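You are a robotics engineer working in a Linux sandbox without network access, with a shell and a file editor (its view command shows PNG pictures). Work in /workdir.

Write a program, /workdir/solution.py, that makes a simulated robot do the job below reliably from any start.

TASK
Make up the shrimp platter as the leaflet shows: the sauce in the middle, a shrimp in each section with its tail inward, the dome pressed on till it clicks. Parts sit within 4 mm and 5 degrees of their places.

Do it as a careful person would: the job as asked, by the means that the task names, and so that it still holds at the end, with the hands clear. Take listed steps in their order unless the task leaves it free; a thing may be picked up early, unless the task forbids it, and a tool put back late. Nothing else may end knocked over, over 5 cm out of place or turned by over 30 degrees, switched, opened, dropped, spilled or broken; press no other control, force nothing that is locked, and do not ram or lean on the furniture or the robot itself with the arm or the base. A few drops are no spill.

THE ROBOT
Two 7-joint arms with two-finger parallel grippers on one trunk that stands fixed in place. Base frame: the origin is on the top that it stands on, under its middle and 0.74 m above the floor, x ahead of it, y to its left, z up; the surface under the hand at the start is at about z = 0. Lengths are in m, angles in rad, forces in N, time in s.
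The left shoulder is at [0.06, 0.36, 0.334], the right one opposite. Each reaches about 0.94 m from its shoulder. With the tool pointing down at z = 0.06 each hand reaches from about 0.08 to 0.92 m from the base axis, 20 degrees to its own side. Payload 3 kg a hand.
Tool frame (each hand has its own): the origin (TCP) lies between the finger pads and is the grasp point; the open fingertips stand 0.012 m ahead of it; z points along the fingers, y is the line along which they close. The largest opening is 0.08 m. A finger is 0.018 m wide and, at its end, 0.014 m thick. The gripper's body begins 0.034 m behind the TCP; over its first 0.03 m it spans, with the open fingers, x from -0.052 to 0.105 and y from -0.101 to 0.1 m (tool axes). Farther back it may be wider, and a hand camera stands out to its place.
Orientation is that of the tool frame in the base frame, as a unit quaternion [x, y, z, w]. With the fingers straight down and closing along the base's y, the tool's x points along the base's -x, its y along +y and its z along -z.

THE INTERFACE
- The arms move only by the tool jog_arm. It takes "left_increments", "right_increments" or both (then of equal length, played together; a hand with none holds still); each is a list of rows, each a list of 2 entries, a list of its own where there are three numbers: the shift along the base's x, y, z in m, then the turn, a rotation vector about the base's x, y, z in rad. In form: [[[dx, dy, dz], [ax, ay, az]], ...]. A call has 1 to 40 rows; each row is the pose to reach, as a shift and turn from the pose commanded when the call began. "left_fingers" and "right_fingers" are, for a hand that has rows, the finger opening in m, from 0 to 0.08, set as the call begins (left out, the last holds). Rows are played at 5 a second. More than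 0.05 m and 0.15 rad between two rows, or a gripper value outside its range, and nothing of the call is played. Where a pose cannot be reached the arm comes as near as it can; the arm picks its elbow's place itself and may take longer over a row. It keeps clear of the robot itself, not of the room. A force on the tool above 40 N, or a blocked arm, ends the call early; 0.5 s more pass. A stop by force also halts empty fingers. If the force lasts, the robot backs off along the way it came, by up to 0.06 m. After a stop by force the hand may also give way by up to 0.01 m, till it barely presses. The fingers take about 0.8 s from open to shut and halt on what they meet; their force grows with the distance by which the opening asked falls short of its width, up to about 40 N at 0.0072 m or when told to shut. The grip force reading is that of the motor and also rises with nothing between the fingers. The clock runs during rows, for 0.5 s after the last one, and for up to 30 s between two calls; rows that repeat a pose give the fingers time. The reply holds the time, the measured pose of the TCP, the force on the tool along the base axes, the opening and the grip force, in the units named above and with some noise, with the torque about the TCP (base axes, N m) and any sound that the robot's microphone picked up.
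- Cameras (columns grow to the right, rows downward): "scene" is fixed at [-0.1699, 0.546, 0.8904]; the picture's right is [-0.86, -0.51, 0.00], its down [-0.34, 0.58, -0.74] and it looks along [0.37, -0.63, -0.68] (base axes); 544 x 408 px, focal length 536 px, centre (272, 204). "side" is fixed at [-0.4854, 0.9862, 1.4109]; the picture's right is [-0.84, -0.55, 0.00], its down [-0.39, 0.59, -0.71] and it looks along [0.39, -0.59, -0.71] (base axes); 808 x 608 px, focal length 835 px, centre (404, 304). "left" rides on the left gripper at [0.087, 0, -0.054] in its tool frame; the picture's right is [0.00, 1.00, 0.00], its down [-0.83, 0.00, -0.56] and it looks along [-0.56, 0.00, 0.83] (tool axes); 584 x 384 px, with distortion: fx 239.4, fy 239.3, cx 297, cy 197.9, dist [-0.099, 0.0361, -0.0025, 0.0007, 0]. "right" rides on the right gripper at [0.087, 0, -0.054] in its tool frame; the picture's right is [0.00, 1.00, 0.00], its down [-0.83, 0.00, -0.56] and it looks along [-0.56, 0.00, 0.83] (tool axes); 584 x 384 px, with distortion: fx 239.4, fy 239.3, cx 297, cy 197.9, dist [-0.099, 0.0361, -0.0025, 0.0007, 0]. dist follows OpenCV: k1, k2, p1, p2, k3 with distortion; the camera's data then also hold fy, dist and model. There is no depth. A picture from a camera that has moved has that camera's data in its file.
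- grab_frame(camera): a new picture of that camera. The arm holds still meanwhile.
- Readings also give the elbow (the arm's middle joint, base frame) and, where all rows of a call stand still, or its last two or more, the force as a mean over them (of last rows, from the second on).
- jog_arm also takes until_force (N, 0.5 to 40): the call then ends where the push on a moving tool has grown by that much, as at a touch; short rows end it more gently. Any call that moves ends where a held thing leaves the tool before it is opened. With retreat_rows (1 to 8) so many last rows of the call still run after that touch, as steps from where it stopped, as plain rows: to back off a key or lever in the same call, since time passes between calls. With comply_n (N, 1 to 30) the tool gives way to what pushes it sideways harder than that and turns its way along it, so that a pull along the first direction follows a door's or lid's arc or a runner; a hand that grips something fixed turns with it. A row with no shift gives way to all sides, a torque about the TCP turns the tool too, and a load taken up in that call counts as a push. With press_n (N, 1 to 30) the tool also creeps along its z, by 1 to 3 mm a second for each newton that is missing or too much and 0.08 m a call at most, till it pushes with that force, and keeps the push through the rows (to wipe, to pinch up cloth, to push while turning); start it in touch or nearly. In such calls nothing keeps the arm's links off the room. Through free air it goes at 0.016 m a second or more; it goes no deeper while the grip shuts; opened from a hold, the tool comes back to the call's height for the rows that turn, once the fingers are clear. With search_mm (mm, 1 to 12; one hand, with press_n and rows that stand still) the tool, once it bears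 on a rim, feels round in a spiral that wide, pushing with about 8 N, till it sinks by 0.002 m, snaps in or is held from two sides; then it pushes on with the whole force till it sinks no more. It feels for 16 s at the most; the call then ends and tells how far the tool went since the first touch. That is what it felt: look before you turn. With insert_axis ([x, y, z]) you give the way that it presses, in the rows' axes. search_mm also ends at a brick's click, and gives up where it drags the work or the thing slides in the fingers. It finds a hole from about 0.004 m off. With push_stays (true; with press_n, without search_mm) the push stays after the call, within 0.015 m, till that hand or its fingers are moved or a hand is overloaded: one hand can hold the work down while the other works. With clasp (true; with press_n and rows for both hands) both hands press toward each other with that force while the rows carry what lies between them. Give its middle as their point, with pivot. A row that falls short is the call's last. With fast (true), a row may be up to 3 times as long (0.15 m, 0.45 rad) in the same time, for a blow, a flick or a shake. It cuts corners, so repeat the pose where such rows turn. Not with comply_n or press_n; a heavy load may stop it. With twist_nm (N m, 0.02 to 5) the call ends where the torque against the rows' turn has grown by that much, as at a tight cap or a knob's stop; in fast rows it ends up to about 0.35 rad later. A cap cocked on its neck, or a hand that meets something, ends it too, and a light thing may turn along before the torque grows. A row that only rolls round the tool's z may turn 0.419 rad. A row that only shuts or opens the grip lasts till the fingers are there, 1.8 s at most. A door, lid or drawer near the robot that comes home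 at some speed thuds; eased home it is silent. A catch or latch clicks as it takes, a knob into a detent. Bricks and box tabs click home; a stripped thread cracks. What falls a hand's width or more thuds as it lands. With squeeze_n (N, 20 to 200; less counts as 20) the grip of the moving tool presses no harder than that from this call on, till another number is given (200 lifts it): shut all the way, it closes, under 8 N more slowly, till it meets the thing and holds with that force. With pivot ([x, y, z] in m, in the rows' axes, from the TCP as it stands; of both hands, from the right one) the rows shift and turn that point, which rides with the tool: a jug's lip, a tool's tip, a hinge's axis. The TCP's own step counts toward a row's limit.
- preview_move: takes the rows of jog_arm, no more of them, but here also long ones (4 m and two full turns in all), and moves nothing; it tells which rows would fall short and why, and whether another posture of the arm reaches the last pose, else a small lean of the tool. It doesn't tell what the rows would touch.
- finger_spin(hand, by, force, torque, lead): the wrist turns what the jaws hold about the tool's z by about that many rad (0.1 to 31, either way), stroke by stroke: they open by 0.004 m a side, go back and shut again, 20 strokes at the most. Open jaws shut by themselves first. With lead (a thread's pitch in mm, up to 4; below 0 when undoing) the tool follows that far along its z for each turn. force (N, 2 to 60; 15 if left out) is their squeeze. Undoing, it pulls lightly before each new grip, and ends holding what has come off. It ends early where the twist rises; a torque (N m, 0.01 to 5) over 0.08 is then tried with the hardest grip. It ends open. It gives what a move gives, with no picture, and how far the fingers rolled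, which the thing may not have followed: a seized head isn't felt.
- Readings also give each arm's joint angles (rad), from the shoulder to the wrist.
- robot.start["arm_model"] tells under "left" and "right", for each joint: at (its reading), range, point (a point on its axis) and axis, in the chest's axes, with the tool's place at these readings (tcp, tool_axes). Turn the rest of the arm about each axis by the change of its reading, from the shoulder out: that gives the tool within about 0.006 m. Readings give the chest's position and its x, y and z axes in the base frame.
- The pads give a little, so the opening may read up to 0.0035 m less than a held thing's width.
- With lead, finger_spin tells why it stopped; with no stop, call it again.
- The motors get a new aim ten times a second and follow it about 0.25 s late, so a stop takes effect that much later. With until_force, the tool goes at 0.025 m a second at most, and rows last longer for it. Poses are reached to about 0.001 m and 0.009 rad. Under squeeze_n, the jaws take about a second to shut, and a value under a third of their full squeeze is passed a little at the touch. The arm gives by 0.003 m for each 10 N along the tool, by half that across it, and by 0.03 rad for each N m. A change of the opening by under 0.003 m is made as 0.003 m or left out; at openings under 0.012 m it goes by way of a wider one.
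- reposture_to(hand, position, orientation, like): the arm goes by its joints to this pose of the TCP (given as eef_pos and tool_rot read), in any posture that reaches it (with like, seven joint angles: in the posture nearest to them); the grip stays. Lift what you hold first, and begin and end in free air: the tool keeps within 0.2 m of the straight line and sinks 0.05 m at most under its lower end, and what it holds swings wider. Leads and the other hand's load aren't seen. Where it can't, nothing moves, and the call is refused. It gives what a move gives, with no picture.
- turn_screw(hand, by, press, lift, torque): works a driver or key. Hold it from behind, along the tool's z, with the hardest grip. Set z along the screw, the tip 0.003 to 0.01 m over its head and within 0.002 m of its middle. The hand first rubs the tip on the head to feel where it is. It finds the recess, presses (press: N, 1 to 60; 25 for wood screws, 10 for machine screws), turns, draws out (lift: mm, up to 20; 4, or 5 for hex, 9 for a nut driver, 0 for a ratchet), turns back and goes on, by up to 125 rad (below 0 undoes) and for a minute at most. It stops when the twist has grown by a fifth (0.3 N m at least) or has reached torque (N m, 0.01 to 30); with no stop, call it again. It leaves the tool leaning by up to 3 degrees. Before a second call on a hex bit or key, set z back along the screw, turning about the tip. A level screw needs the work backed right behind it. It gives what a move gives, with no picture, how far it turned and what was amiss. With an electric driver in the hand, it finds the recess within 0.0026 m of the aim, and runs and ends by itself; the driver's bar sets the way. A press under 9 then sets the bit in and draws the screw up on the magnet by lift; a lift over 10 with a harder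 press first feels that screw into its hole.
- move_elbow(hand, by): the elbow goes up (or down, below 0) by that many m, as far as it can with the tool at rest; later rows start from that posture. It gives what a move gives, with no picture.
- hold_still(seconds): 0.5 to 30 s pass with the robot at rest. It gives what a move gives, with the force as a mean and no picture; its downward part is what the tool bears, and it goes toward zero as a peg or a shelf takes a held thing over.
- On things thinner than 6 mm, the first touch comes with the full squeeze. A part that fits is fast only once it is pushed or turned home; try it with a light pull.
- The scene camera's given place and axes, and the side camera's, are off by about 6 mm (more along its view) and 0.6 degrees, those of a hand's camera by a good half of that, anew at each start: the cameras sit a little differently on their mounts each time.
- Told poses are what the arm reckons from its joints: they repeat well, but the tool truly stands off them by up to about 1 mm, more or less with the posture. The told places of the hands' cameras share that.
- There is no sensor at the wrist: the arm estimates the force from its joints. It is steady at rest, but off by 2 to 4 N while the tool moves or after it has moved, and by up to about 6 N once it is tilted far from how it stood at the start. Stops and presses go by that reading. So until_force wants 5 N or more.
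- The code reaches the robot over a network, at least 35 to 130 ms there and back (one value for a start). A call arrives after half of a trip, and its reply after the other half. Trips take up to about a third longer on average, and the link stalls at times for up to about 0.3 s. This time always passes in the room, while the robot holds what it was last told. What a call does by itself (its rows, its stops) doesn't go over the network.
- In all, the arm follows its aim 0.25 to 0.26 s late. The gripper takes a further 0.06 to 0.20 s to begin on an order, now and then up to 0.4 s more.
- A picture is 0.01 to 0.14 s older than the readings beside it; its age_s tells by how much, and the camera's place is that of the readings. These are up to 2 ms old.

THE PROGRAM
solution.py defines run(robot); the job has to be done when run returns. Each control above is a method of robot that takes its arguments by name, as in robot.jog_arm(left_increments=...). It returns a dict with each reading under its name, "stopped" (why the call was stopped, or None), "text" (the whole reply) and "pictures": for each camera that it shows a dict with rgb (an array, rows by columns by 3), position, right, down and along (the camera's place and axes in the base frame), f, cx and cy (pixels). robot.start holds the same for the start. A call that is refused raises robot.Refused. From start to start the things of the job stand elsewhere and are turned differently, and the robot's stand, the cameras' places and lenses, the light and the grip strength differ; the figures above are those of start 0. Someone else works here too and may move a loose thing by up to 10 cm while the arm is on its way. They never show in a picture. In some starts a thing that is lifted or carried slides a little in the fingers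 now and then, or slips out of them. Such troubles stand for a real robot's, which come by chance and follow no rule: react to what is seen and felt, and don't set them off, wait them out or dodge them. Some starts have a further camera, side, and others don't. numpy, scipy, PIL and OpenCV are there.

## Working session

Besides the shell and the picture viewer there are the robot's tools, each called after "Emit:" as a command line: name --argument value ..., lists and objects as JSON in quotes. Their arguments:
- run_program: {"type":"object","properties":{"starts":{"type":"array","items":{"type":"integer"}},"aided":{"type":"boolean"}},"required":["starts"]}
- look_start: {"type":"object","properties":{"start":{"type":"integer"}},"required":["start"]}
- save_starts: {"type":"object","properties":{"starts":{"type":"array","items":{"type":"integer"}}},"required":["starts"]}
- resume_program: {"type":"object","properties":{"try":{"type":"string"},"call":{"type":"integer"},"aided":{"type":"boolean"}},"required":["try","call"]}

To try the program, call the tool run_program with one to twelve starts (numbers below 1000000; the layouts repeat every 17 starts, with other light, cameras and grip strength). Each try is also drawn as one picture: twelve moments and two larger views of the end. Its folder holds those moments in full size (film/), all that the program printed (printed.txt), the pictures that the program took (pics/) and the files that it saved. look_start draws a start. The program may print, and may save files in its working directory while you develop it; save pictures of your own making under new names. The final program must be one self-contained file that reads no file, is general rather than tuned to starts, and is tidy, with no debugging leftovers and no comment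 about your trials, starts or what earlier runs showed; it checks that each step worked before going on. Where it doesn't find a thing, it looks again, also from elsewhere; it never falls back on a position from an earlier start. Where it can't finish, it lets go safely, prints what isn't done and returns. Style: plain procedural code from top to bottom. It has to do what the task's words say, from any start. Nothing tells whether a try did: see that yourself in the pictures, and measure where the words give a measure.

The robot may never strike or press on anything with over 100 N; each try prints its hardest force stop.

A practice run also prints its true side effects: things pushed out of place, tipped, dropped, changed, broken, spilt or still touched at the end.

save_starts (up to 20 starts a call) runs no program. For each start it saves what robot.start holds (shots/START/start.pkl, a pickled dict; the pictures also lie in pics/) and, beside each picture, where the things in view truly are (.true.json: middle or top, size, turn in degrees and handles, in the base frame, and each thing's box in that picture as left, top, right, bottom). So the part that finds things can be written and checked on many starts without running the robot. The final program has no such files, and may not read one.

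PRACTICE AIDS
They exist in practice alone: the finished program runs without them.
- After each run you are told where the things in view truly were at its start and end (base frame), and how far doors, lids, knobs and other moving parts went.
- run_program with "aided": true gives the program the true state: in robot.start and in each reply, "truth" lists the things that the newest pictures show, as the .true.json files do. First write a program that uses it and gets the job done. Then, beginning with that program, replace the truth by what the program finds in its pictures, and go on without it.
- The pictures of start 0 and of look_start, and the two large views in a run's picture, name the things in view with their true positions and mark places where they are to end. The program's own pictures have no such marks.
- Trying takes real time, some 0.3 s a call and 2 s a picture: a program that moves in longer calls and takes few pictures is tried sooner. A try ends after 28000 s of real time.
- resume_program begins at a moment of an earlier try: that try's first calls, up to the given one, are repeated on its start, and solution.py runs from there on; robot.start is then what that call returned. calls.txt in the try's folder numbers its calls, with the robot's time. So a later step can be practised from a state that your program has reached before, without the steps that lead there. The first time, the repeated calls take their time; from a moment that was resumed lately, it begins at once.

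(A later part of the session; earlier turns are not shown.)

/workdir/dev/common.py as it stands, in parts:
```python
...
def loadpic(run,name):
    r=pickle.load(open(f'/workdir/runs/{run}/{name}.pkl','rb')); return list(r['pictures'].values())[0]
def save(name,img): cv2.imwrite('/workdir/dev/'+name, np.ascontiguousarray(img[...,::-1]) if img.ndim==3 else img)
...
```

Emit:
run_program --starts '[0,2,4,5,6,7,13,12]' --aided true

```text
start 0: the program ran to its end; ended at 26 s after 19 calls; force stops 0; side effects: none; picture: runs/006_start0/film.png
truly, at the start (base frame, m): blue shrimp platter middle [0.357, -0.011, 0.012], turned -91.0 degrees; cocktail sauce cup middle [0.48, -0.218, 0.026], turned -102.0 degrees; cooked shrimp middle [0.106, -0.104, 0.008], turned -106.0 degrees; cooked shrimp middle [0.131, -0.224, 0.008], turned 96.0 degrees; cooked shrimp middle [0.487, -0.483, 0.008], turned -26.0 degrees; cooked shrimp middle [0.412, -0.306, 0.016], turned 139.0 degrees; cooked shrimp middle [0.269, -0.211, 0.016], turned 107.0 degrees; cooked shrimp middle [0.265, -0.421, 0.016], turned -67.0 degrees; cooked shrimp middle [0.489, -0.302, 0.016], turned 170.0 degrees; cooked shrimp middle [0.259, -0.327, 0.016], turned 15.0 degrees; clear platter dome middle [0.347, 0.299, 0.042], turned 86.0 degrees; shrimp platter leaflet middle [0.633, -0.394, 0.133], turned -90.0 degrees; chicken piece middle [0.367, -0.51, 0.02], turned -97.0 degrees; chicken piece middle [0.367, -0.571, 0.02], turned -70.0 degrees; celery piece middle [0.306, -0.51, 0.017], turned -75.0 degrees; tomato chunk middle [0.367, -0.632, 0.018], turned -97.0 degrees
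truly, at the end (base frame, m): blue shrimp platter middle [0.357, -0.011, 0.012], turned -91.0 degrees; cocktail sauce cup middle [0.48, -0.218, 0.026], turned -102.0 degrees; cooked shrimp middle [0.106, -0.104, 0.008], turned -106.0 degrees; cooked shrimp middle [0.131, -0.224, 0.008], turned 96.0 degrees; cooked shrimp middle [0.487, -0.483, 0.008], turned -26.0 degrees; cooked shrimp middle [0.412, -0.306, 0.016], turned 139.0 degrees; cooked shrimp middle [0.269, -0.211, 0.016], turned 107.0 degrees; cooked shrimp middle [0.265, -0.421, 0.016], turned -67.0 degrees; cooked shrimp middle [0.489, -0.302, 0.016], turned 170.0 degrees; cooked shrimp middle [0.259, -0.327, 0.016], turned 15.0 degrees; clear platter dome middle [0.347, 0.299, 0.042], turned 86.0 degrees; treat box lid flap middle [0.478, 0.803, 0.001], turned to 0.0 degrees (shut 90.0, open 0.0); blue cutting board middle [0.358, -0.31, 0.004], turned -90.0 degrees
truly, parts that move: treat box lid flap turns from 90 (shut) to 0 (open) degrees: 0 at the start, 0 to 0 on the way, 0 at the end
move left [0.45 0.55 0.3 ] err [0.  0.  0.5] [-0.11 -0.23  0.  ] stop None t 3.4 F [1.4, 0.5, -1.6] gap 0.08 0.1 []
move right [ 0.37 -0.2   0.25] err [-0.1  0.3 -0.5] [-0.15 -0.21 -0.01] stop None t 5.7 F [-1.1, -0.2, 1.9] gap 0.08 0.0 []
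move right [ 0.2638 -0.2178  0.0935] err [ 9.9  1.7 12.5] [-0.25  0.04 -4.5 ] stop None t 8.6 F [1.6, -1.0, 1.1] gap 0.0302 0.2 []
move right [ 0.2638 -0.2178  0.0405] err [ 9.1  1.9 12.8] [-0.25  0.04 -4.5 ] stop None t 9.6 F [-1.5, -0.5, 1.5] gap 0.0302 0.0 []
move right [ 0.2638 -0.2178  0.0235] err [10.2  2.2 13.3] [-0.25  0.04 -4.5 ] stop None t 12.7 F [-1.2, 0.1, 2.4] gap 0.0302 0.1 []
move right [ 0.2638 -0.2178  0.0235] err [10.   2.  12.9] [-0.25  0.04 -4.5 ] stop None t 13.7 F [-0.7, 0.5, 2.0] gap 0.0192 0.0 []
GRIP 0.019 0.0192 0.0 [-1.0, 0.5, 2.0]
move right [ 0.2638 -0.2178  0.0735] err [ 9.7  1.7 13.1] [-0.25  0.04 -4.5 ] stop None t 16.3 F [0.7, 0.0, 1.1] gap 0.0192 0.1 []
{'name': 'cooked shrimp', 'centre': [0.269, -0.211, 0.016], 'size': [0.056, 0.036, 0.016], 'yaw': 107.0, 'tilt': 0, 'foot_top_z': [0.008, 0.024]} []
move right [0.3514 0.0711 0.076 ] err [ 9.9  2.3 12.2] [-0.32  0.   -4.43] stop None t 20.1 F [-0.2, 0.5, 1.7] gap 0.0192 0.2 []
move right [0.3514 0.0711 0.038 ] err [10.3  1.7 12.7] [-0.16  0.   -4.43] stop None t 21.0 F [0.3, -0.1, 2.1] gap 0.0192 0.0 []
move right [0.3514 0.0711 0.026 ] err [ 9.8  1.8 12.5] [-0.08 -0.08 -4.43] stop None t 23.3 F [0.6, -0.1, 3.3] gap 0.0192 0.0 []
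move right [0.3514 0.0711 0.026 ] err [ 9.8  1.8 12.5] [-0.08 -0.08 -4.43] stop None t 24.3 F [0.6, 0.2, 3.3] gap 0.0263 0.0 []
move right [0.3514 0.0711 0.096 ] err [10.   2.  12.5] [-0.08 -0.08 -4.43] stop None t 25.9 F [-0.7, 0.3, 1.3] gap 0.0263 0.1 []
RESULT 0.019 [-288.5   84.5    0. ] 378.0 {'name': 'cooked shrimp', 'centre': [0.269, -0.211, 0.016], 'size': [0.056, 0.036, 0.016], 'yaw': 107.0, 'tilt': 0, 'foot_top_z': [0.008, 0.024]}

start 2: the program ran to its end; ended at 26 s after 19 calls; force stops 0; side effects: none; picture: runs/006_start2/film.png
truly, at the start (base frame, m): blue shrimp platter middle [0.375, 0.188, 0.012], turned 91.0 degrees; cocktail sauce cup middle [0.391, -0.205, 0.026], turned 53.0 degrees; cooked shrimp middle [0.133, -0.059, 0.012], turned 114.0 degrees; cooked shrimp middle [0.322, -0.299, 0.008], turned -177.0 degrees; cooked shrimp middle [0.137, -0.148, 0.013], turned 80.0 degrees; cooked shrimp middle [0.214, -0.205, 0.016], turned 99.0 degrees; cooked shrimp middle [0.289, -0.201, 0.016], turned 173.0 degrees; cooked shrimp middle [0.412, -0.322, 0.008], turned -177.0 degrees; cooked shrimp middle [0.211, -0.027, 0.016], turned 83.0 degrees; cooked shrimp middle [0.258, -0.118, 0.016], turned -140.0 degrees; clear platter dome middle [0.317, 0.508, 0.042], turned -21.0 degrees; shrimp platter leaflet middle [0.592, -0.265, 0.133], turned -90.0 degrees; blue cutting board middle [0.286, -0.138, 0.004], turned -90.0 degrees; chicken piece middle [0.317, -0.36, 0.02], turned -97.0 degrees
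truly, at the end (base frame, m): blue shrimp platter middle [0.375, 0.188, 0.012], turned 91.0 degrees; cocktail sauce cup middle [0.391, -0.205, 0.026], turned 53.0 degrees; cooked shrimp middle [0.133, -0.059, 0.012], turned 114.0 degrees; cooked shrimp middle [0.322, -0.299, 0.008], turned -177.0 degrees; cooked shrimp middle [0.137, -0.148, 0.013], turned 80.0 degrees; cooked shrimp middle [0.214, -0.205, 0.016], turned 99.0 degrees; cooked shrimp middle [0.29, 0.186, 0.015], turned 176.0 degrees; cooked shrimp middle [0.412, -0.322, 0.008], turned -177.0 degrees; cooked shrimp middle [0.211, -0.027, 0.016], turned 83.0 degrees; cooked shrimp middle [0.258, -0.118, 0.016], turned -140.0 degrees; clear platter dome middle [0.317, 0.508, 0.042], turned -21.0 degrees; blue cutting board middle [0.286, -0.138, 0.004], turned -90.0 degrees
move left [0.45 0.55 0.3 ] err [ 0.2 -0.1  0.3] [-0.23 -0.11  0.  ] stop None t 1.6 F [-0.5, 0.1, -1.6] gap 0.08 0.0 []
move right [ 0.37 -0.2   0.25] err [-0.2  0.1 -0.2] [0.   0.   0.18] stop None t 3.4 F [0.6, -0.9, -2.5] gap 0.08 0.0 []
move right [ 0.2931 -0.2086  0.0935] err [-0.2 -0.5 -0.3] [ 0.24  0.21 -0.11] stop None t 5.8 F [-0.8, -1.5, 0.2] gap 0.0301 0.0 []
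move right [ 0.2931 -0.2086  0.0405] err [0.6 0.1 0.2] [ 0.13  0.22 -0.11] stop None t 7.6 F [-0.7, -0.5, 0.4] gap 0.0301 0.0 []
move right [ 0.2931 -0.2086  0.0235] err [-0.6 -0.4  0.1] [ 0.01  0.11 -0.11] stop None t 10.7 F [-0.8, -0.7, 0.7] gap 0.0301 0.0 []
move right [ 0.2931 -0.2086  0.0235] err [-0.6 -0.3  0.1] [ 0.01  0.11 -0.11] stop None t 11.9 F [-0.6, -0.9, 0.8] gap 0.0204 11.7 []
GRIP 0.018 0.0204 12.3 [-0.6, -0.9, 0.8]
move right [ 0.2931 -0.2086  0.0735] err [-0.6 -0.2 -0.4] [0.01 0.11 0.  ] stop None t 14.7 F [0.8, 0.7, -2.4] gap 0.0203 11.5 []
{'name': 'cooked shrimp', 'centre': [0.289, -0.201, 0.016], 'size': [0.056, 0.036, 0.016], 'yaw': 173.0, 'tilt': 0, 'foot_top_z': [0.008, 0.024]} [{'name': 'cooked shrimp', 'centre': [0.29, -0.201, 0.066], 'size': [0.056, 0.036, 0.016], 'yaw': 168.0, 'tilt': 1, 'foot_top_z': [0.057, 0.074]}]
move right [0.2931 0.1796 0.076 ] err [-0.1 -0.5 -0.3] [-0.    0.23  0.03] stop None t 19.1 F [-0.7, -1.2, -2.1] gap 0.0203 11.9 []
move right [0.2931 0.1796 0.038 ] err [-0.2  0.3  0.2] [-0.    0.23  0.03] stop None t 20.1 F [1.9, 1.0, -1.1] gap 0.0203 12.5 []
move right [0.2931 0.1796 0.026 ] err [ 0.2 -0.1  0.3] [-0.    0.23  0.03] stop None t 22.6 F [-0.9, 0.4, 1.7] gap 0.0203 11.2 []
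move right [0.2931 0.1796 0.026 ] err [ 0.2 -0.1  0.4] [-0.    0.23  0.03] stop None t 23.8 F [-0.9, 0.4, 2.0] gap 0.0262 0.0 []
move right [0.2931 0.1796 0.096 ] err [-0.5 -0.1 -0.2] [-0.    0.23  0.03] stop None t 25.4 F [1.2, -1.3, -2.9] gap 0.0262 0.1 []
RESULT 0.018 [-2.   0.5 -1. ] 355.0 {'name': 'cooked shrimp', 'centre': [0.29, 0.186, 0.015], 'size': [0.056, 0.036, 0.016], 'yaw': 176.0, 'tilt': 0, 'foot_top_z': [0.007, 0.023]}

start 4: the program ran to its end; ended at 23 s after 19 calls; force stops 0; side effects: none; picture: runs/006_start4/film.png
truly, at the start (base frame, m): blue shrimp platter middle [0.38, 0.084, 0.012], turned -88.0 degrees; cocktail sauce cup middle [0.435, -0.203, 0.026], turned 7.0 degrees; cooked shrimp middle [0.262, -0.098, 0.016], turned 16.0 degrees; cooked shrimp middle [0.121, -0.106, 0.008], turned 14.0 degrees; cooked shrimp middle [0.268, -0.291, 0.016], turned 5.0 degrees; cooked shrimp middle [0.376, -0.119, 0.016], turned -142.0 degrees; cooked shrimp middle [0.489, -0.394, 0.008], turned 30.0 degrees; cooked shrimp middle [0.359, -0.291, 0.016], turned -10.0 degrees; cooked shrimp middle [0.065, -0.223, 0.008], turned -8.0 degrees; cooked shrimp middle [0.492, -0.28, 0.016], turned -168.0 degrees; clear platter dome middle [0.322, 0.418, 0.042], turned -69.0 degrees; shrimp platter leaflet middle [0.647, -0.303, 0.133], turned -89.0 degrees; chicken piece middle [0.367, -0.41, 0.02], turned -97.0 degrees; chicken piece middle [0.367, -0.471, 0.02], turned -71.0 degrees; blue cutting board middle [0.358, -0.21, 0.004], turned -90.0 degrees; celery piece middle [0.306, -0.41, 0.017], turned -75.0 degrees
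truly, at the end (base frame, m): blue shrimp platter middle [0.38, 0.084, 0.012], turned -88.0 degrees; cocktail sauce cup middle [0.435, -0.203, 0.026], turned 7.0 degrees; cooked shrimp middle [0.262, -0.098, 0.016], turned 16.0 degrees; cooked shrimp middle [0.121, -0.106, 0.008], turned 14.0 degrees; cooked shrimp middle [0.268, -0.291, 0.016], turned 5.0 degrees; cooked shrimp middle [0.372, -0.119, 0.016], turned -156.0 degrees; cooked shrimp middle [0.489, -0.394, 0.008], turned 30.0 degrees; cooked shrimp middle [0.359, -0.291, 0.016], turned -10.0 degrees; cooked shrimp middle [0.065, -0.223, 0.008], turned -8.0 degrees; cooked shrimp middle [0.492, -0.28, 0.016], turned -168.0 degrees; clear platter dome middle [0.322, 0.418, 0.042], turned -69.0 degrees; blue cutting board middle [0.358, -0.21, 0.004], turned -90.0 degrees; celery piece middle [0.306, -0.41, 0.017], turned -75.0 degrees; chicken piece middle [0.367, -0.41, 0.02], turned -97.0 degrees; sausage piece middle [0.245, -0.41, 0.02], turned -106.0 degrees; shrimp platter leaflet middle [0.647, -0.303, 0.133], turned -89.0 degrees
move left [0.45 0.55 0.3 ] err [ 0.3 -0.4  0. ] [0. 0. 0.] stop None t 3.9 F [-1.3, 1.7, -0.3] gap 0.08 0.0 []
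move right [ 0.37 -0.2   0.25] err [-0.7 -0.1  0.1] [ 0.08 -0.45  0.  ] stop None t 5.9 F [0.9, -0.2, 0.0] gap 0.08 0.0 []
move right [ 0.3842 -0.1214  0.0935] err [-0.3  0.1  0.4] [ 0.07 -0.22  0.07] stop None t 7.4 F [0.2, -0.4, 0.4] gap 0.0304 0.1 []
move right [ 0.3842 -0.1214  0.0405] err [ 0.1  0.4 -0.1] [-0.07 -0.15 -0.08] stop None t 8.4 F [0.6, 0.9, 0.2] gap 0.0304 0.1 []
move right [ 0.3842 -0.1214  0.0235] err [0.2 0.3 1.4] [ 0.04 -0.11 -0.08] stop stopped in row 12 (right hand): the force on the tool changed by as much as was asked; the commanded pose now lies on the row's line, as far along as the tool got t 11.7 F [-0.3, 0.2, 1.3] gap 0.0304 0.7 []
    ["stopped in row 12 (right hand): the force on the tool changed by as much as was asked; the commanded pose now lies on the row's line, as far along as the tool got"]
move right [ 0.3842 -0.1214  0.0235] err [0.5 0.4 2.3] [ 0.33 -0.25  0.07] stop None t 13.0 F [-1.2, 1.3, 5.9] gap 0.0189 6.2 []
GRIP 0.017 0.0189 5.8 [-0.9, 0.9, 6.0]
move right [ 0.3842 -0.1214  0.0735] err [-0.3 -0.5 -0.6] [ 0.04 -0.11  0.03] stop None t 15.6 F [0.8, -0.2, 0.1] gap 0.0173 0.1 []
{'name': 'cooked shrimp', 'centre': [0.376, -0.119, 0.016], 'size': [0.056, 0.036, 0.016], 'yaw': -142.0, 'tilt': 0, 'foot_top_z': [0.008, 0.024]} []
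move right [0.3292 0.0193 0.076 ] err [-0.5  0.  -0.2] [-0.11 -0.05  0.03] stop None t 17.6 F [1.4, 0.5, 0.2] gap 0.0173 0.0 []
move right [0.3292 0.0193 0.038 ] err [-0.1 -0.3  0.3] [0.   0.   0.03] stop None t 18.4 F [0.0, 0.5, 1.4] gap 0.0173 0.0 []
move right [0.3292 0.0193 0.026 ] err [ 0.  -0.1 -0.1] [0.   0.   0.03] stop None t 20.8 F [0.7, -0.2, 0.1] gap 0.0173 0.0 []
move right [0.3292 0.0193 0.026 ] err [ 0.  -0.1 -0.1] [0.   0.   0.03] stop None t 21.8 F [0.7, -0.2, 0.1] gap 0.0262 0.0 []
move right [0.3292 0.0193 0.096 ] err [-0.5 -0.6  0.5] [ 0.05 -0.11  0.03] stop None t 23.4 F [0.6, -0.6, 0.2] gap 0.0262 0.0 []
RESULT 0.017 [126.6  37.8   0. ] 149.0 {'name': 'cooked shrimp', 'centre': [0.262, -0.098, 0.016], 'size': [0.056, 0.036, 0.016], 'yaw': 16.0, 'tilt': 0, 'foot_top_z': [0.008, 0.024]}

start 5: the program ran to its end; ended at 24 s after 19 calls; force stops 0; side effects: none; picture: runs/006_start5/film.png
truly, at the start (base frame, m): blue shrimp platter middle [0.365, 0.148, 0.012], turned -93.0 degrees; cocktail sauce cup middle [0.44, -0.102, 0.026], turned 82.0 degrees; cooked shrimp middle [0.449, -0.325, 0.008], turned 2.0 degrees; cooked shrimp middle [0.258, -0.175, 0.016], turned -113.0 degrees; cooked shrimp middle [0.238, -0.262, 0.016], turned -65.0 degrees; cooked shrimp middle [0.302, -0.052, 0.016], turned -96.0 degrees; cooked shrimp middle [0.344, -0.156, 0.016], turned 11.0 degrees; cooked shrimp middle [0.338, -0.273, 0.016], turned 83.0 degrees; cooked shrimp middle [0.194, -0.069, 0.014], turned -31.0 degrees; cooked shrimp middle [0.451, -0.207, 0.016], turned -18.0 degrees; clear platter dome middle [0.327, 0.444, 0.042], turned -85.0 degrees; shrimp platter leaflet middle [0.643, -0.197, 0.133], turned -88.0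 degrees; chicken piece middle [0.367, -0.36, 0.02], turned -97.0 degrees; chicken piece middle [0.367, -0.421, 0.02], turned -70.0 degrees; celery piece middle [0.306, -0.36, 0.017], turned -75.0 degrees; blue cutting board middle [0.344, -0.159, 0.004], turned -89.0 degrees
truly, at the end (base frame, m): blue shrimp platter middle [0.365, 0.148, 0.012], turned -93.0 degrees; cocktail sauce cup middle [0.44, -0.102, 0.026], turned 82.0 degrees; cooked shrimp middle [0.449, -0.325, 0.008], turned 2.0 degrees; cooked shrimp middle [0.258, -0.175, 0.016], turned -113.0 degrees; cooked shrimp middle [0.238, -0.262, 0.016], turned -65.0 degrees; cooked shrimp middle [0.302, -0.052, 0.016], turned -96.0 degrees; cooked shrimp middle [0.45, 0.143, 0.015], turned -9.0 degrees; cooked shrimp middle [0.338, -0.273, 0.016], turned 83.0 degrees; cooked shrimp middle [0.194, -0.069, 0.014], turned -31.0 degrees; cooked shrimp middle [0.451, -0.207, 0.016], turned -18.0 degrees; clear platter dome middle [0.327, 0.444, 0.042], turned -85.0 degrees; blue cutting board middle [0.344, -0.159, 0.004], turned -89.0 degrees; shrimp platter leaflet middle [0.643, -0.197, 0.133], turned -88.0 degrees
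move left [0.45 0.55 0.3 ] err [ 0.1 -0.3 -0.1] [-0.11 -0.11  0.11] stop None t 2.5 F [-0.1, 0.9, -1.1] gap 0.0799 0.0 []
move right [ 0.37 -0.2   0.25] err [-1.1 -0.4  0.2] [-0.23  0.1   0.12] stop None t 4.0 F [1.1, 0.1, 1.1] gap 0.0799 0.0 []
move right [ 0.3378 -0.1501  0.0935] err [-0.2 -0.9  0.3] [-0.22 -0.14 -0.22] stop None t 5.6 F [0.5, -0.2, 1.0] gap 0.03 0.1 []
move right [ 0.3378 -0.1501  0.0405] err [ 0.7 -0.1 -0.3] [-0.21 -0.25 -0.22] stop None t 6.7 F [0.6, 0.0, 0.2] gap 0.03 0.0 []
move right [ 0.3378 -0.1501  0.0235] err [ 0.6 -0.6  0.3] [-0.09 -0.24 -0.22] stop None t 9.7 F [0.2, -0.2, 0.7] gap 0.03 0.1 []
move right [ 0.3378 -0.1501  0.0235] err [-0.2 -0.6  0.2] [ 0.08  0.35 -0.22] stop None t 11.0 F [-0.1, 0.1, 0.7] gap 0.0199 18.8 []
GRIP 0.016 0.0199 18.3 [0.0, 0.2, 0.8]
move right [ 0.3378 -0.1501  0.0735] err [-0.1 -0.7 -0.2] [ 0.1   0.13 -0.09] stop None t 13.8 F [0.1, 0.6, -1.4] gap 0.0197 19.0 []
{'name': 'cooked shrimp', 'centre': [0.344, -0.156, 0.016], 'size': [0.056, 0.036, 0.016], 'yaw': 11.0, 'tilt': 0, 'foot_top_z': [0.008, 0.024]} [{'name': 'cooked shrimp', 'centre': [0.343, -0.157, 0.066], 'size': [0.056, 0.036, 0.016], 'yaw': 6.0, 'tilt': 0, 'foot_top_z': [0.058, 0.074]}]
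move right [0.4473 0.1507 0.076 ] err [-0.9 -0.4 -0.6] [-0.   -0.11  0.02] stop None t 17.1 F [0.0, -0.7, 1.1] gap 0.0197 18.1 []
move right [0.4473 0.1507 0.038 ] err [-0.2 -0.6  0.4] [ 0.11 -0.23 -0.09] stop None t 18.1 F [0.1, 1.2, 0.1] gap 0.0197 19.0 []
move right [0.4473 0.1507 0.026 ] err [-0.4 -0.8  0. ] [ 0.11 -0.23  0.02] stop None t 20.3 F [0.9, -0.6, 1.2] gap 0.0197 17.9 []
move right [0.4473 0.1507 0.026 ] err [-0.5 -0.9  0. ] [ 0.11 -0.12  0.02] stop None t 21.9 F [0.7, -0.7, 1.3] gap 0.0259 0.0 []
move right [0.4473 0.1507 0.096 ] err [-0.2 -0.8 -0.1] [ 0.11 -0.12  0.02] stop None t 23.6 F [-0.2, -0.8, -0.7] gap 0.0259 0.0 []
RESULT 0.016 [-1.9 -0.5 -1. ] 354.0 {'name': 'cooked shrimp', 'centre': [0.45, 0.143, 0.015], 'size': [0.056, 0.036, 0.016], 'yaw': -9.0, 'tilt': 0, 'foot_top_z': [0.007, 0.023]}

start 6: the program ran to its end; ended at 24 s after 19 calls; force stops 0; side effects: none; picture: runs/006_start6/film.png
truly, at the start (base frame, m): blue shrimp platter middle [0.341, 0.171, 0.012], turned -92.0 degrees; cocktail sauce cup middle [0.488, -0.092, 0.026], turned -147.0 degrees; cooked shrimp middle [0.121, 0.024, 0.008], turned -132.0 degrees; cooked shrimp middle [0.268, -0.24, 0.016], turned 19.0 degrees; cooked shrimp middle [0.495, -0.204, 0.016], turned -77.0 degrees; cooked shrimp middle [0.319, -0.016, 0.016], turned 175.0 degrees; cooked shrimp middle [0.179, -0.195, 0.008], turned -166.0 degrees; cooked shrimp middle [0.277, -0.148, 0.016], turned -104.0 degrees; cooked shrimp middle [0.354, -0.134, 0.016], turned 177.0 degrees; cooked shrimp middle [0.434, -0.207, 0.016], turned -81.0 degrees; clear platter dome middle [0.393, 0.499, 0.042], turned -108.0 degrees; shrimp platter leaflet middle [0.642, -0.215,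 0.133], turned -90.0 degrees; blue cutting board middle [0.358, -0.11, 0.004], turned -90.0 degrees; chicken piece middle [0.367, -0.31, 0.02], turned -97.0 degrees
truly, at the end (base frame, m): blue shrimp platter middle [0.341, 0.171, 0.012], turned -92.0 degrees; cocktail sauce cup middle [0.488, -0.092, 0.026], turned -147.0 degrees; cooked shrimp middle [0.121, 0.024, 0.008], turned -132.0 degrees; cooked shrimp middle [0.268, -0.24, 0.016], turned 19.0 degrees; cooked shrimp middle [0.495, -0.204, 0.016], turned -77.0 degrees; cooked shrimp middle [0.319, -0.016, 0.016], turned 175.0 degrees; cooked shrimp middle [0.179, -0.195, 0.008], turned -166.0 degrees; cooked shrimp middle [0.277, -0.148, 0.016], turned -104.0 degrees; cooked shrimp middle [0.256, 0.174, 0.015], turned 173.0 degrees; cooked shrimp middle [0.434, -0.207, 0.016], turned -81.0 degrees; clear platter dome middle [0.393, 0.499, 0.042], turned -108.0 degrees; blue cutting board middle [0.358, -0.11, 0.004], turned -90.0 degrees
move left [0.45 0.55 0.3 ] err [ 0.8 -0.5  0.1] [0. 0. 0.] stop None t 2.7 F [1.5, 0.1, -0.9] gap 0.08 0.1 []
move right [ 0.37 -0.2   0.25] err [-0.5 -0.1 -0.1] [ 0.23 -0.23 -0.1 ] stop None t 4.8 F [0.8, -0.1, -1.7] gap 0.08 0.0 []
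move right [ 0.3586 -0.1413  0.0935] err [-0.4  0.2  0.2] [-0.12 -0.11  0.14] stop None t 6.4 F [-0.8, 0.4, 0.2] gap 0.0304 0.0 []
move right [ 0.3586 -0.1413  0.0405] err [0.5 0.3 0.2] [-0.23  0.01  0.14] stop None t 7.4 F [-1.3, 0.5, 2.3] gap 0.0304 0.1 []
move right [ 0.3586 -0.1413  0.0235] err [-0.4 -0.6 -0.1] [-0.12 -0.11  0.14] stop None t 10.4 F [1.2, 1.0, 0.1] gap 0.0304 0.1 []
move right [ 0.3586 -0.1413  0.0235] err [-0.4 -0.6  0. ] [-0.12 -0.11  0.14] stop None t 12.1 F [1.2, 0.7, 0.4] gap 0.0198 17.4 []
GRIP 0.015 0.0198 17.5 [1.5, 0.7, 0.6]
move right [ 0.3586 -0.1413  0.0735] err [ 0.1 -0.   0.2] [-0.23  0.01  0.02] stop None t 14.7 F [0.4, -0.9, -2.0] gap 0.0198 17.4 []
{'name': 'cooked shrimp', 'centre': [0.354, -0.134, 0.016], 'size': [0.056, 0.036, 0.016], 'yaw': 177.0, 'tilt': 0, 'foot_top_z': [0.008, 0.024]} [{'name': 'cooked shrimp', 'centre': [0.356, -0.134, 0.066], 'size': [0.056, 0.036, 0.016], 'yaw': 173.0, 'tilt': 0, 'foot_top_z': [0.058, 0.075]}]
move right [0.2588 0.1669 0.076 ] err [-0.5  0.  -0.6] [-0.11  0.   -0.29] stop None t 17.9 F [-0.2, 1.1, -1.3] gap 0.0198 17.3 []
move right [0.2588 0.1669 0.038 ] err [ 0.6 -0.3  0.8] [ 0.    0.   -0.29] stop None t 18.8 F [-0.9, 1.4, 0.0] gap 0.0198 17.1 []
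move right [0.2588 0.1669 0.026 ] err [0.2 0.1 0.5] [-0.11  0.   -0.18] stop None t 21.1 F [0.5, 0.5, 0.5] gap 0.0198 17.4 []
move right [0.2588 0.1669 0.026 ] err [0.2 0.1 0.5] [-0.11  0.   -0.29] stop None t 22.2 F [0.4, 0.6, 0.6] gap 0.0257 0.2 []
move right [0.2588 0.1669 0.096 ] err [-0.2 -0.5 -0.5] [-0.11  0.   -0.18] stop None t 23.7 F [-0.7, -0.5, -0.5] gap 0.0257 0.0 []
RESULT 0.015 [-1.9 -0.  -1. ] 355.0 {'name': 'cooked shrimp', 'centre': [0.256, 0.174, 0.015], 'size': [0.056, 0.036, 0.016], 'yaw': 173.0, 'tilt': 0, 'foot_top_z': [0.007, 0.023]}

start 7: the program ran to its end; ended at 23 s after 19 calls; force stops 0; side effects: none; picture: runs/006_start7/film.png
truly, at the start (base frame, m): blue shrimp platter middle [0.323, 0.133, 0.012], turned -91.0 degrees; cocktail sauce cup middle [0.44, -0.128, 0.026], turned 96.0 degrees; cooked shrimp middle [0.252, -0.144, 0.016], turned -146.0 degrees; cooked shrimp middle [0.052, -0.107, 0.008], turned 101.0 degrees; cooked shrimp middle [0.038, -0.233, 0.008], turned -14.0 degrees; cooked shrimp middle [0.297, -0.058, 0.016], turned -141.0 degrees; cooked shrimp middle [0.356, -0.167, 0.016], turned -108.0 degrees; cooked shrimp middle [0.345, -0.245, 0.016], turned -150.0 degrees; cooked shrimp middle [0.419, -0.329, 0.008], turned -37.0 degrees; cooked shrimp middle [0.453, -0.206, 0.014], turned -99.0 degrees; clear platter dome middle [0.413, 0.483, 0.042], turned -135.0 degrees; shrimp platter leaflet middle [0.59, -0.249, 0.133], turned -89.0 degrees; chicken piece middle [0.317, -0.36, 0.02], turned -97.0 degrees; chicken piece middle [0.317, -0.421, 0.02], turned -71.0 degrees; blue cutting board middle [0.308, -0.16, 0.004], turned -90.0 degrees; small glass lid middle [0.478, -0.575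, 0.026], turned -90.0 degrees
truly, at the end (base frame, m): blue shrimp platter middle [0.323, 0.133, 0.012], turned -91.0 degrees; cocktail sauce cup middle [0.44, -0.128, 0.026], turned 96.0 degrees; cooked shrimp middle [0.252, -0.144, 0.016], turned -146.0 degrees; cooked shrimp middle [0.052, -0.107, 0.008], turned 101.0 degrees; cooked shrimp middle [0.038, -0.233, 0.008], turned -14.0 degrees; cooked shrimp middle [0.297, -0.058, 0.016], turned -141.0 degrees; cooked shrimp middle [0.353, -0.17, 0.016], turned -120.0 degrees; cooked shrimp middle [0.345, -0.245, 0.016], turned -150.0 degrees; cooked shrimp middle [0.419, -0.329, 0.008], turned -37.0 degrees; cooked shrimp middle [0.454, -0.206, 0.014], turned -98.0 degrees; clear platter dome middle [0.413, 0.483, 0.042], turned -135.0 degrees; blue cutting board middle [0.308, -0.16, 0.004], turned -90.0 degrees; shrimp platter leaflet middle [0.59, -0.249, 0.133], turned -89.0 degrees; chicken piece middle [0.317, -0.36, 0.02], turned -97.0 degrees; celery piece middle [0.256, -0.36, 0.017], turned -75.0 degrees; sausage piece middle [0.195, -0.36, 0.02], turned -106.0 degrees
move left [0.45 0.55 0.3 ] err [ 0.6 -0.9  0.1] [0. 0. 0.] stop None t 3.1 F [-2.0, -0.2, -1.1] gap 0.08 0.1 []
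move right [ 0.37 -0.2   0.25] err [-0.4  0.   0.7] [ 0.03 -0.47  0.  ] stop None t 4.9 F [-0.2, 0.1, 0.5] gap 0.08 0.1 []
move right [ 0.3642 -0.1644  0.0935] err [-0.3  0.4 -0.1] [-0.25 -0.04  0.02] stop None t 6.5 F [0.1, 0.7, -0.6] gap 0.0304 0.1 []
move right [ 0.3642 -0.1644  0.0405] err [0.5 0.5 0.1] [-0.09 -0.07  0.02] stop None t 7.5 F [0.2, 0.9, -1.3] gap 0.0304 0.1 []
move right [ 0.3642 -0.1644  0.0235] err [0.2 0.5 2. ] [-0.09 -0.07 -0.14] stop stopped in row 12 (right hand): the force on the tool changed by as much as was asked; the commanded pose now lies on the row's line, as far along as the tool got t 10.7 F [-0.5, 0.6, 0.6] gap 0.0304 0.0 []
    ["stopped in row 12 (right hand): the force on the tool changed by as much as was asked; the commanded pose now lies on the row's line, as far along as the tool got"]
move right [ 0.3642 -0.1644  0.0235] err [-0.   0.5  3.5] [ 0.04 -0.25  0.18] stop None t 12.0 F [-1.7, 1.1, 9.5] gap 0.017 7.5 []
GRIP 0.014 0.017 7.0 [-1.4, 1.2, 9.5]
move right [ 0.3642 -0.1644  0.0735] err [-0.9 -0.5 -0.7] [-0.03 -0.16 -0.14] stop None t 14.7 F [-0.3, 0.4, -0.4] gap 0.0143 0.0 []
{'name': 'cooked shrimp', 'centre': [0.356, -0.167, 0.016], 'size': [0.056, 0.036, 0.016], 'yaw': -108.0, 'tilt': 0, 'foot_top_z': [0.008, 0.024]} []
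move right [0.3286 0.0509 0.076 ] err [-0.3  0.3 -0.8] [-0.16  0.   -0.13] stop None t 17.1 F [0.3, -0.3, 0.1] gap 0.0143 0.1 []
move right [0.3286 0.0509 0.038 ] err [-0.6 -0.3  0.1] [-0.16  0.    0.35] stop None t 18.1 F [0.0, 0.9, -0.6] gap 0.0143 0.1 []
move right [0.3286 0.0509 0.026 ] err [-0.5 -0.6 -0.4] [-0.16  0.    0.35] stop None t 20.5 F [0.8, 1.0, -0.5] gap 0.0143 0.0 []
move right [0.3286 0.0509 0.026 ] err [-0.5 -0.5 -0.4] [-0.16  0.    0.35] stop None t 21.5 F [0.9, 1.1, -0.5] gap 0.0264 0.0 []
move right [0.3286 0.0509 0.096 ] err [-0.7 -0.7 -0.2] [0.   0.   0.35] stop None t 23.1 F [0.3, 1.8, -0.2] gap 0.0264 0.2 []
RESULT 0.014 [104.4 -22.7   0. ] 310.0 {'name': 'cooked shrimp', 'centre': [0.297, -0.058, 0.016], 'size': [0.056, 0.036, 0.016], 'yaw': -141.0, 'tilt': 0, 'foot_top_z': [0.008, 0.024]}

start 13: the program ran to its end; ended at 24 s after 19 calls; force stops 0; side effects: none; picture: runs/006_start13/film.png
truly, at the start (base frame, m): blue shrimp platter middle [0.382, 0.137, 0.012], turned -86.0 degrees; cocktail sauce cup middle [0.407, -0.088, 0.026], turned -178.0 degrees; cooked shrimp middle [0.208, -0.084, 0.016], turned 14.0 degrees; cooked shrimp middle [0.097, 0.087, 0.008], turned -14.0 degrees; cooked shrimp middle [0.189, -0.274, 0.014], turned 13.0 degrees; cooked shrimp middle [0.472, -0.322, 0.008], turned 15.0 degrees; cooked shrimp middle [0.216, -0.159, 0.016], turned 144.0 degrees; cooked shrimp middle [0.34, -0.255, 0.016], turned -11.0 degrees; cooked shrimp middle [0.451, -0.164, 0.016], turned 4.0 degrees; cooked shrimp middle [0.492, -0.231, 0.012], turned -95.0 degrees; clear platter dome middle [0.334, 0.448, 0.042], turned 89.0 degrees; shrimp platter leaflet middle [0.639, -0.259, 0.133],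 turned -91.0 degrees; blue cutting board middle [0.34, -0.174, 0.004], turned -91.0 degrees; chicken piece middle [0.367, -0.36, 0.02], turned -97.0 degrees; chicken piece middle [0.367, -0.421, 0.02], turned -71.0 degrees; celery piece middle [0.306, -0.36, 0.017], turned -75.0 degrees
truly, at the end (base frame, m): blue shrimp platter middle [0.382, 0.138, 0.012], turned -85.0 degrees; cocktail sauce cup middle [0.407, -0.088, 0.026], turned -178.0 degrees; cooked shrimp middle [0.208, -0.084, 0.016], turned 14.0 degrees; cooked shrimp middle [0.097, 0.087, 0.008], turned -14.0 degrees; cooked shrimp middle [0.189, -0.274, 0.014], turned 13.0 degrees; cooked shrimp middle [0.472, -0.322, 0.008], turned 15.0 degrees; cooked shrimp middle [0.216, -0.159, 0.016], turned 144.0 degrees; cooked shrimp middle [0.407, -0.217, 0.016], turned 21.0 degrees; cooked shrimp middle [0.451, -0.164, 0.016], turned 4.0 degrees; cooked shrimp middle [0.492, -0.231, 0.012], turned -95.0 degrees; clear platter dome middle [0.334, 0.448, 0.042], turned 89.0 degrees; blue cutting board middle [0.34, -0.174, 0.004], turned -91.0 degrees; shrimp platter leaflet middle [0.639, -0.259, 0.133], turned -91.0 degrees
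move left [0.45 0.55 0.3 ] err [-0.7  0.2 -0.3] [-0.23 -0.11 -0.11] stop None t 2.5 F [1.2, 0.2, 2.8] gap 0.08 0.0 []
move right [ 0.37 -0.2   0.25] err [-0.3  0.3 -0.4] [-0.01 -0.11  0.23] stop None t 4.3 F [-0.3, 0.2, 0.2] gap 0.08 0.0 []
move right [ 0.3364 -0.2472  0.0935] err [-0.1 -0.4  0.3] [ 0.23 -0.02  0.09] stop None t 5.9 F [0.0, 0.8, 0.2] gap 0.0295 0.1 []
move right [ 0.3364 -0.2472  0.0405] err [-0.4  0.2 -0.3] [0.   0.   0.22] stop None t 6.9 F [-0.6, -0.3, 0.1] gap 0.0295 0.0 []
move right [ 0.3364 -0.2472  0.0235] err [-0.5 -0.2  0.3] [ 0.11 -0.01  0.22] stop None t 9.9 F [-0.1, -0.5, -0.4] gap 0.0295 0.2 []
move right [ 0.3364 -0.2472  0.0235] err [-0.6 -0.2  0.3] [ 0.11 -0.01  0.22] stop None t 11.3 F [-0.2, -0.6, -0.4] gap 0.0115 0.0 []
GRIP 0.012 0.0115 0.2 [-0.1, -0.6, -0.4]
move right [ 0.3364 -0.2472  0.0735] err [-0.  -0.2 -0.5] [ 0.23 -0.02  0.22] stop None t 13.9 F [-1.3, 0.2, -0.9] gap 0.0115 0.0 []
{'name': 'cooked shrimp', 'centre': [0.34, -0.255, 0.016], 'size': [0.056, 0.036, 0.016], 'yaw': -11.0, 'tilt': 0, 'foot_top_z': [0.008, 0.024]} []
move right [0.4633 0.1497 0.076 ] err [-0.7 -0.5 -0.1] [-0.12  0.23  0.13] stop None t 18.0 F [0.0, -1.4, -0.5] gap 0.0115 0.2 []
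move right [0.4633 0.1497 0.038 ] err [-0.7 -0.  -0.2] [-0.12  0.23  0.13] stop None t 19.0 F [-1.1, -0.6, -0.4] gap 0.0115 0.1 []
move right [0.4633 0.1497 0.026 ] err [ 0.1 -0.  -0.3] [-0.12  0.23  0.13] stop None t 21.4 F [-0.6, -0.4, 0.4] gap 0.0115 0.2 []
move right [0.4633 0.1497 0.026 ] err [ 0.1 -0.   0.1] [-0.01  0.23  0.13] stop None t 22.4 F [-0.4, -0.6, 1.1] gap 0.0254 0.1 []
move right [0.4633 0.1497 0.096 ] err [-0.6 -0.5  0.2] [-0.12  0.23  0.13] stop None t 24.0 F [-0.3, 0.1, -1.1] gap 0.0254 0.1 []
RESULT 0.012 [ -39.2 -305.1    0. ] 360.0 {'name': 'cooked shrimp', 'centre': [0.451, -0.164, 0.016], 'size': [0.056, 0.036, 0.016], 'yaw': 4.0, 'tilt': 0, 'foot_top_z': [0.008, 0.024]}

start 12: the program ran to its end; ended at 22 s after 19 calls; force stops 0; side effects: none; picture: runs/006_start12/film.png
truly, at the start (base frame, m): blue shrimp platter middle [0.255, 0.15, 0.012], turned 178.0 degrees; cocktail sauce cup middle [0.467, -0.051, 0.023], turned 25.0 degrees; cooked shrimp middle [0.343, -0.109, 0.016], turned -113.0 degrees; cooked shrimp middle [0.181, -0.038, 0.008], turned -172.0 degrees; cooked shrimp middle [0.185, -0.162, 0.008], turned -157.0 degrees; cooked shrimp middle [0.268, -0.283, 0.016], turned 91.0 degrees; cooked shrimp middle [0.451, 0.035, 0.008], turned 168.0 degrees; cooked shrimp middle [0.393, -0.308, 0.016], turned 124.0 degrees; cooked shrimp middle [0.206, -0.26, 0.012], turned 113.0 degrees; cooked shrimp middle [0.506, -0.302, 0.014], turned 103.0 degrees; clear platter dome middle [0.304, 0.449, 0.042], turned 6.0 degrees; shrimp platter leaflet middle [0.642, -0.315, 0.133], turned -90.0 degrees; blue cutting board middle [0.36, -0.191, 0.004], turned -90.0 degrees; chicken piece middle [0.367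, -0.41, 0.02], turned -97.0 degrees
truly, at the end (base frame, m): blue shrimp platter middle [0.255, 0.15, 0.012], turned 178.0 degrees; cocktail sauce cup middle [0.467, -0.051, 0.023], turned 25.0 degrees; cooked shrimp middle [0.251, 0.065, 0.015], turned -97.0 degrees; cooked shrimp middle [0.181, -0.038, 0.008], turned -172.0 degrees; cooked shrimp middle [0.185, -0.162, 0.008], turned -157.0 degrees; cooked shrimp middle [0.268, -0.283, 0.016], turned 91.0 degrees; cooked shrimp middle [0.451, 0.035, 0.008], turned 168.0 degrees; cooked shrimp middle [0.393, -0.308, 0.016], turned 124.0 degrees; cooked shrimp middle [0.206, -0.26, 0.012], turned 113.0 degrees; cooked shrimp middle [0.507, -0.302, 0.014], turned 103.0 degrees; clear platter dome middle [0.304, 0.449, 0.042], turned 6.0 degrees; blue cutting board middle [0.36, -0.191, 0.004], turned -90.0 degrees
move left [0.45 0.55 0.3 ] err [-0.2  0.7  0.3] [-0.11 -0.23  0.11] stop None t 2.1 F [-0.7, -1.2, -1.0] gap 0.0799 0.0 []
move right [ 0.37 -0.2   0.25] err [-0.5 -0.6 -0.2] [ 0.03 -0.11 -0.26] stop None t 4.1 F [-0.8, 2.0, 0.5] gap 0.0799 0.0 []
move right [ 0.3514 -0.1071  0.0935] err [-0.7 -0.1 -0.1] [-0.06  0.1  -0.26] stop None t 5.7 F [-1.1, 0.3, 1.2] gap 0.0304 0.1 []
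move right [ 0.3514 -0.1071  0.0405] err [ 0.2 -0.2 -0.5] [-0.06  0.1  -0.26] stop None t 6.7 F [-0.2, 1.3, 0.2] gap 0.0304 0.0 []
move right [ 0.3514 -0.1071  0.0235] err [ 0.  -0.1 -0.1] [ 0.03  0.16 -0.26] stop None t 9.7 F [0.3, 1.1, -2.8] gap 0.0304 0.0 []
move right [ 0.3514 -0.1071  0.0235] err [ 0.  -0.1  0. ] [-0.06  0.1  -0.26] stop None t 10.8 F [0.2, 1.0, -2.4] gap 0.0188 28.4 []
GRIP 0.0 0.0185 28.1 [0.4, 1.0, -2.4]
move right [ 0.3514 -0.1071  0.0735] err [-0.7 -1.1  0.2] [ 0.03  0.16 -0.26] stop None t 13.5 F [-1.1, 0.3, -1.2] gap 0.0185 28.1 []
{'name': 'cooked shrimp', 'centre': [0.343, -0.109, 0.016], 'size': [0.056, 0.036, 0.016], 'yaw': -113.0, 'tilt': 0, 'foot_top_z': [0.008, 0.024]} [{'name': 'cooked shrimp', 'centre': [0.343, -0.108, 0.066], 'size': [0.056, 0.036, 0.016], 'yaw': -118.0, 'tilt': 0, 'foot_top_z': [0.058, 0.075]}]
move right [0.2591 0.0678 0.076 ] err [-0.6 -0.4  0. ] [-0.08 -0.08 -0.27] stop None t 15.7 F [-0.3, 0.5, -0.3] gap 0.0185 27.8 []
move right [0.2591 0.0678 0.038 ] err [-0.2 -0.2  0. ] [-0.   -0.16 -0.27] stop None t 16.5 F [0.3, 1.6, 1.3] gap 0.0182 27.8 []
move right [0.2591 0.0678 0.026 ] err [-0.4  0.2  0.3] [-0.08 -0.08 -0.27] stop None t 18.6 F [1.4, 0.5, -2.1] gap 0.0182 28.0 []
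move right [0.2591 0.0678 0.026 ] err [-0.4  0.1  0.3] [-0.08 -0.08 -0.27] stop None t 20.1 F [1.6, 0.4, -2.0] gap 0.0264 0.0 []
move right [0.2591 0.0678 0.096 ] err [-0.1 -0.9 -0.2] [-0.08 -0.08 -0.27] stop None t 21.7 F [1.9, 1.3, -1.3] gap 0.0264 0.0 []
RESULT 0.0 [-1.9 -1.  -1. ] -5.0 {'name': 'cooked shrimp', 'centre': [0.251, 0.065, 0.015], 'size': [0.056, 0.036, 0.016], 'yaw': -97.0, 'tilt': 0, 'foot_top_z': [0.007, 0.023]}
```

```bash
cd /workdir/dev; python3 - <<'E'
from common import *
rows=[]
for s in (4,7,2,5):
    ims=[loadpic(f'006_start{s}',n)['rgb'][170:350,197:397] for n in ['g0','g1','g2','g4']]
    rows.append(np.hstack(ims))
save('m1.png',cv2.resize(np.clip(np.vstack(rows)*1.3,0,255).astype(np.uint8),None,fx=2,fy=2,interpolation=cv2.INTER_CUBIC))
for n in ['g0','g1','g2']:
    r=pickle.load(open(f'/workdir/runs/006_start13/{n}.pkl','rb')); print(n,[o['centre'] for o in r['truth'] if 'cooked' in o['name'] and o['centre'][0]>0.3], [(o['centre'],o['yaw']) for o in r['truth'] if 'blue shr' in o['name']])
for s in (4,7):
  for n in ['g0','g1','g2']:
    r=pickle.load(open(f'/workdir/runs/006_start{s}/{n}.pkl','rb')); print(s,n,[(o['centre'],o['yaw'],o['tilt']) for o in r['truth'] if 'cooked' in o['name'] and 0.35<o['centre'][0]<0.38 and o['centre'][1]>-0.2])
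E
```

```text
g0 [[0.472, -0.322, 0.008], [0.376, -0.234, 0.016], [0.451, -0.164, 0.016], [0.492, -0.231, 0.012]] [([0.382, 0.137, 0.012], -86.0)]
g1 [[0.472, -0.322, 0.008], [0.407, -0.217, 0.016], [0.451, -0.164, 0.016], [0.492, -0.231, 0.012]] [([0.382, 0.137, 0.012], -86.0)]
g2 [[0.472, -0.322, 0.008], [0.407, -0.217, 0.016], [0.451, -0.164, 0.016], [0.492, -0.231, 0.012]] [([0.382, 0.137, 0.012], -86.0)]
4 g0 [([0.376, -0.119, 0.016], -142.0, 0)]
4 g1 [([0.376, -0.119, 0.016], -143.0, 1)]
4 g2 [([0.372, -0.119, 0.016], -156.0, 0)]
7 g0 [([0.356, -0.167, 0.016], -108.0, 0)]
7 g1 [([0.356, -0.167, 0.016], -109.0, 1)]
7 g2 [([0.353, -0.17, 0.016], -120.0, 0)]
```

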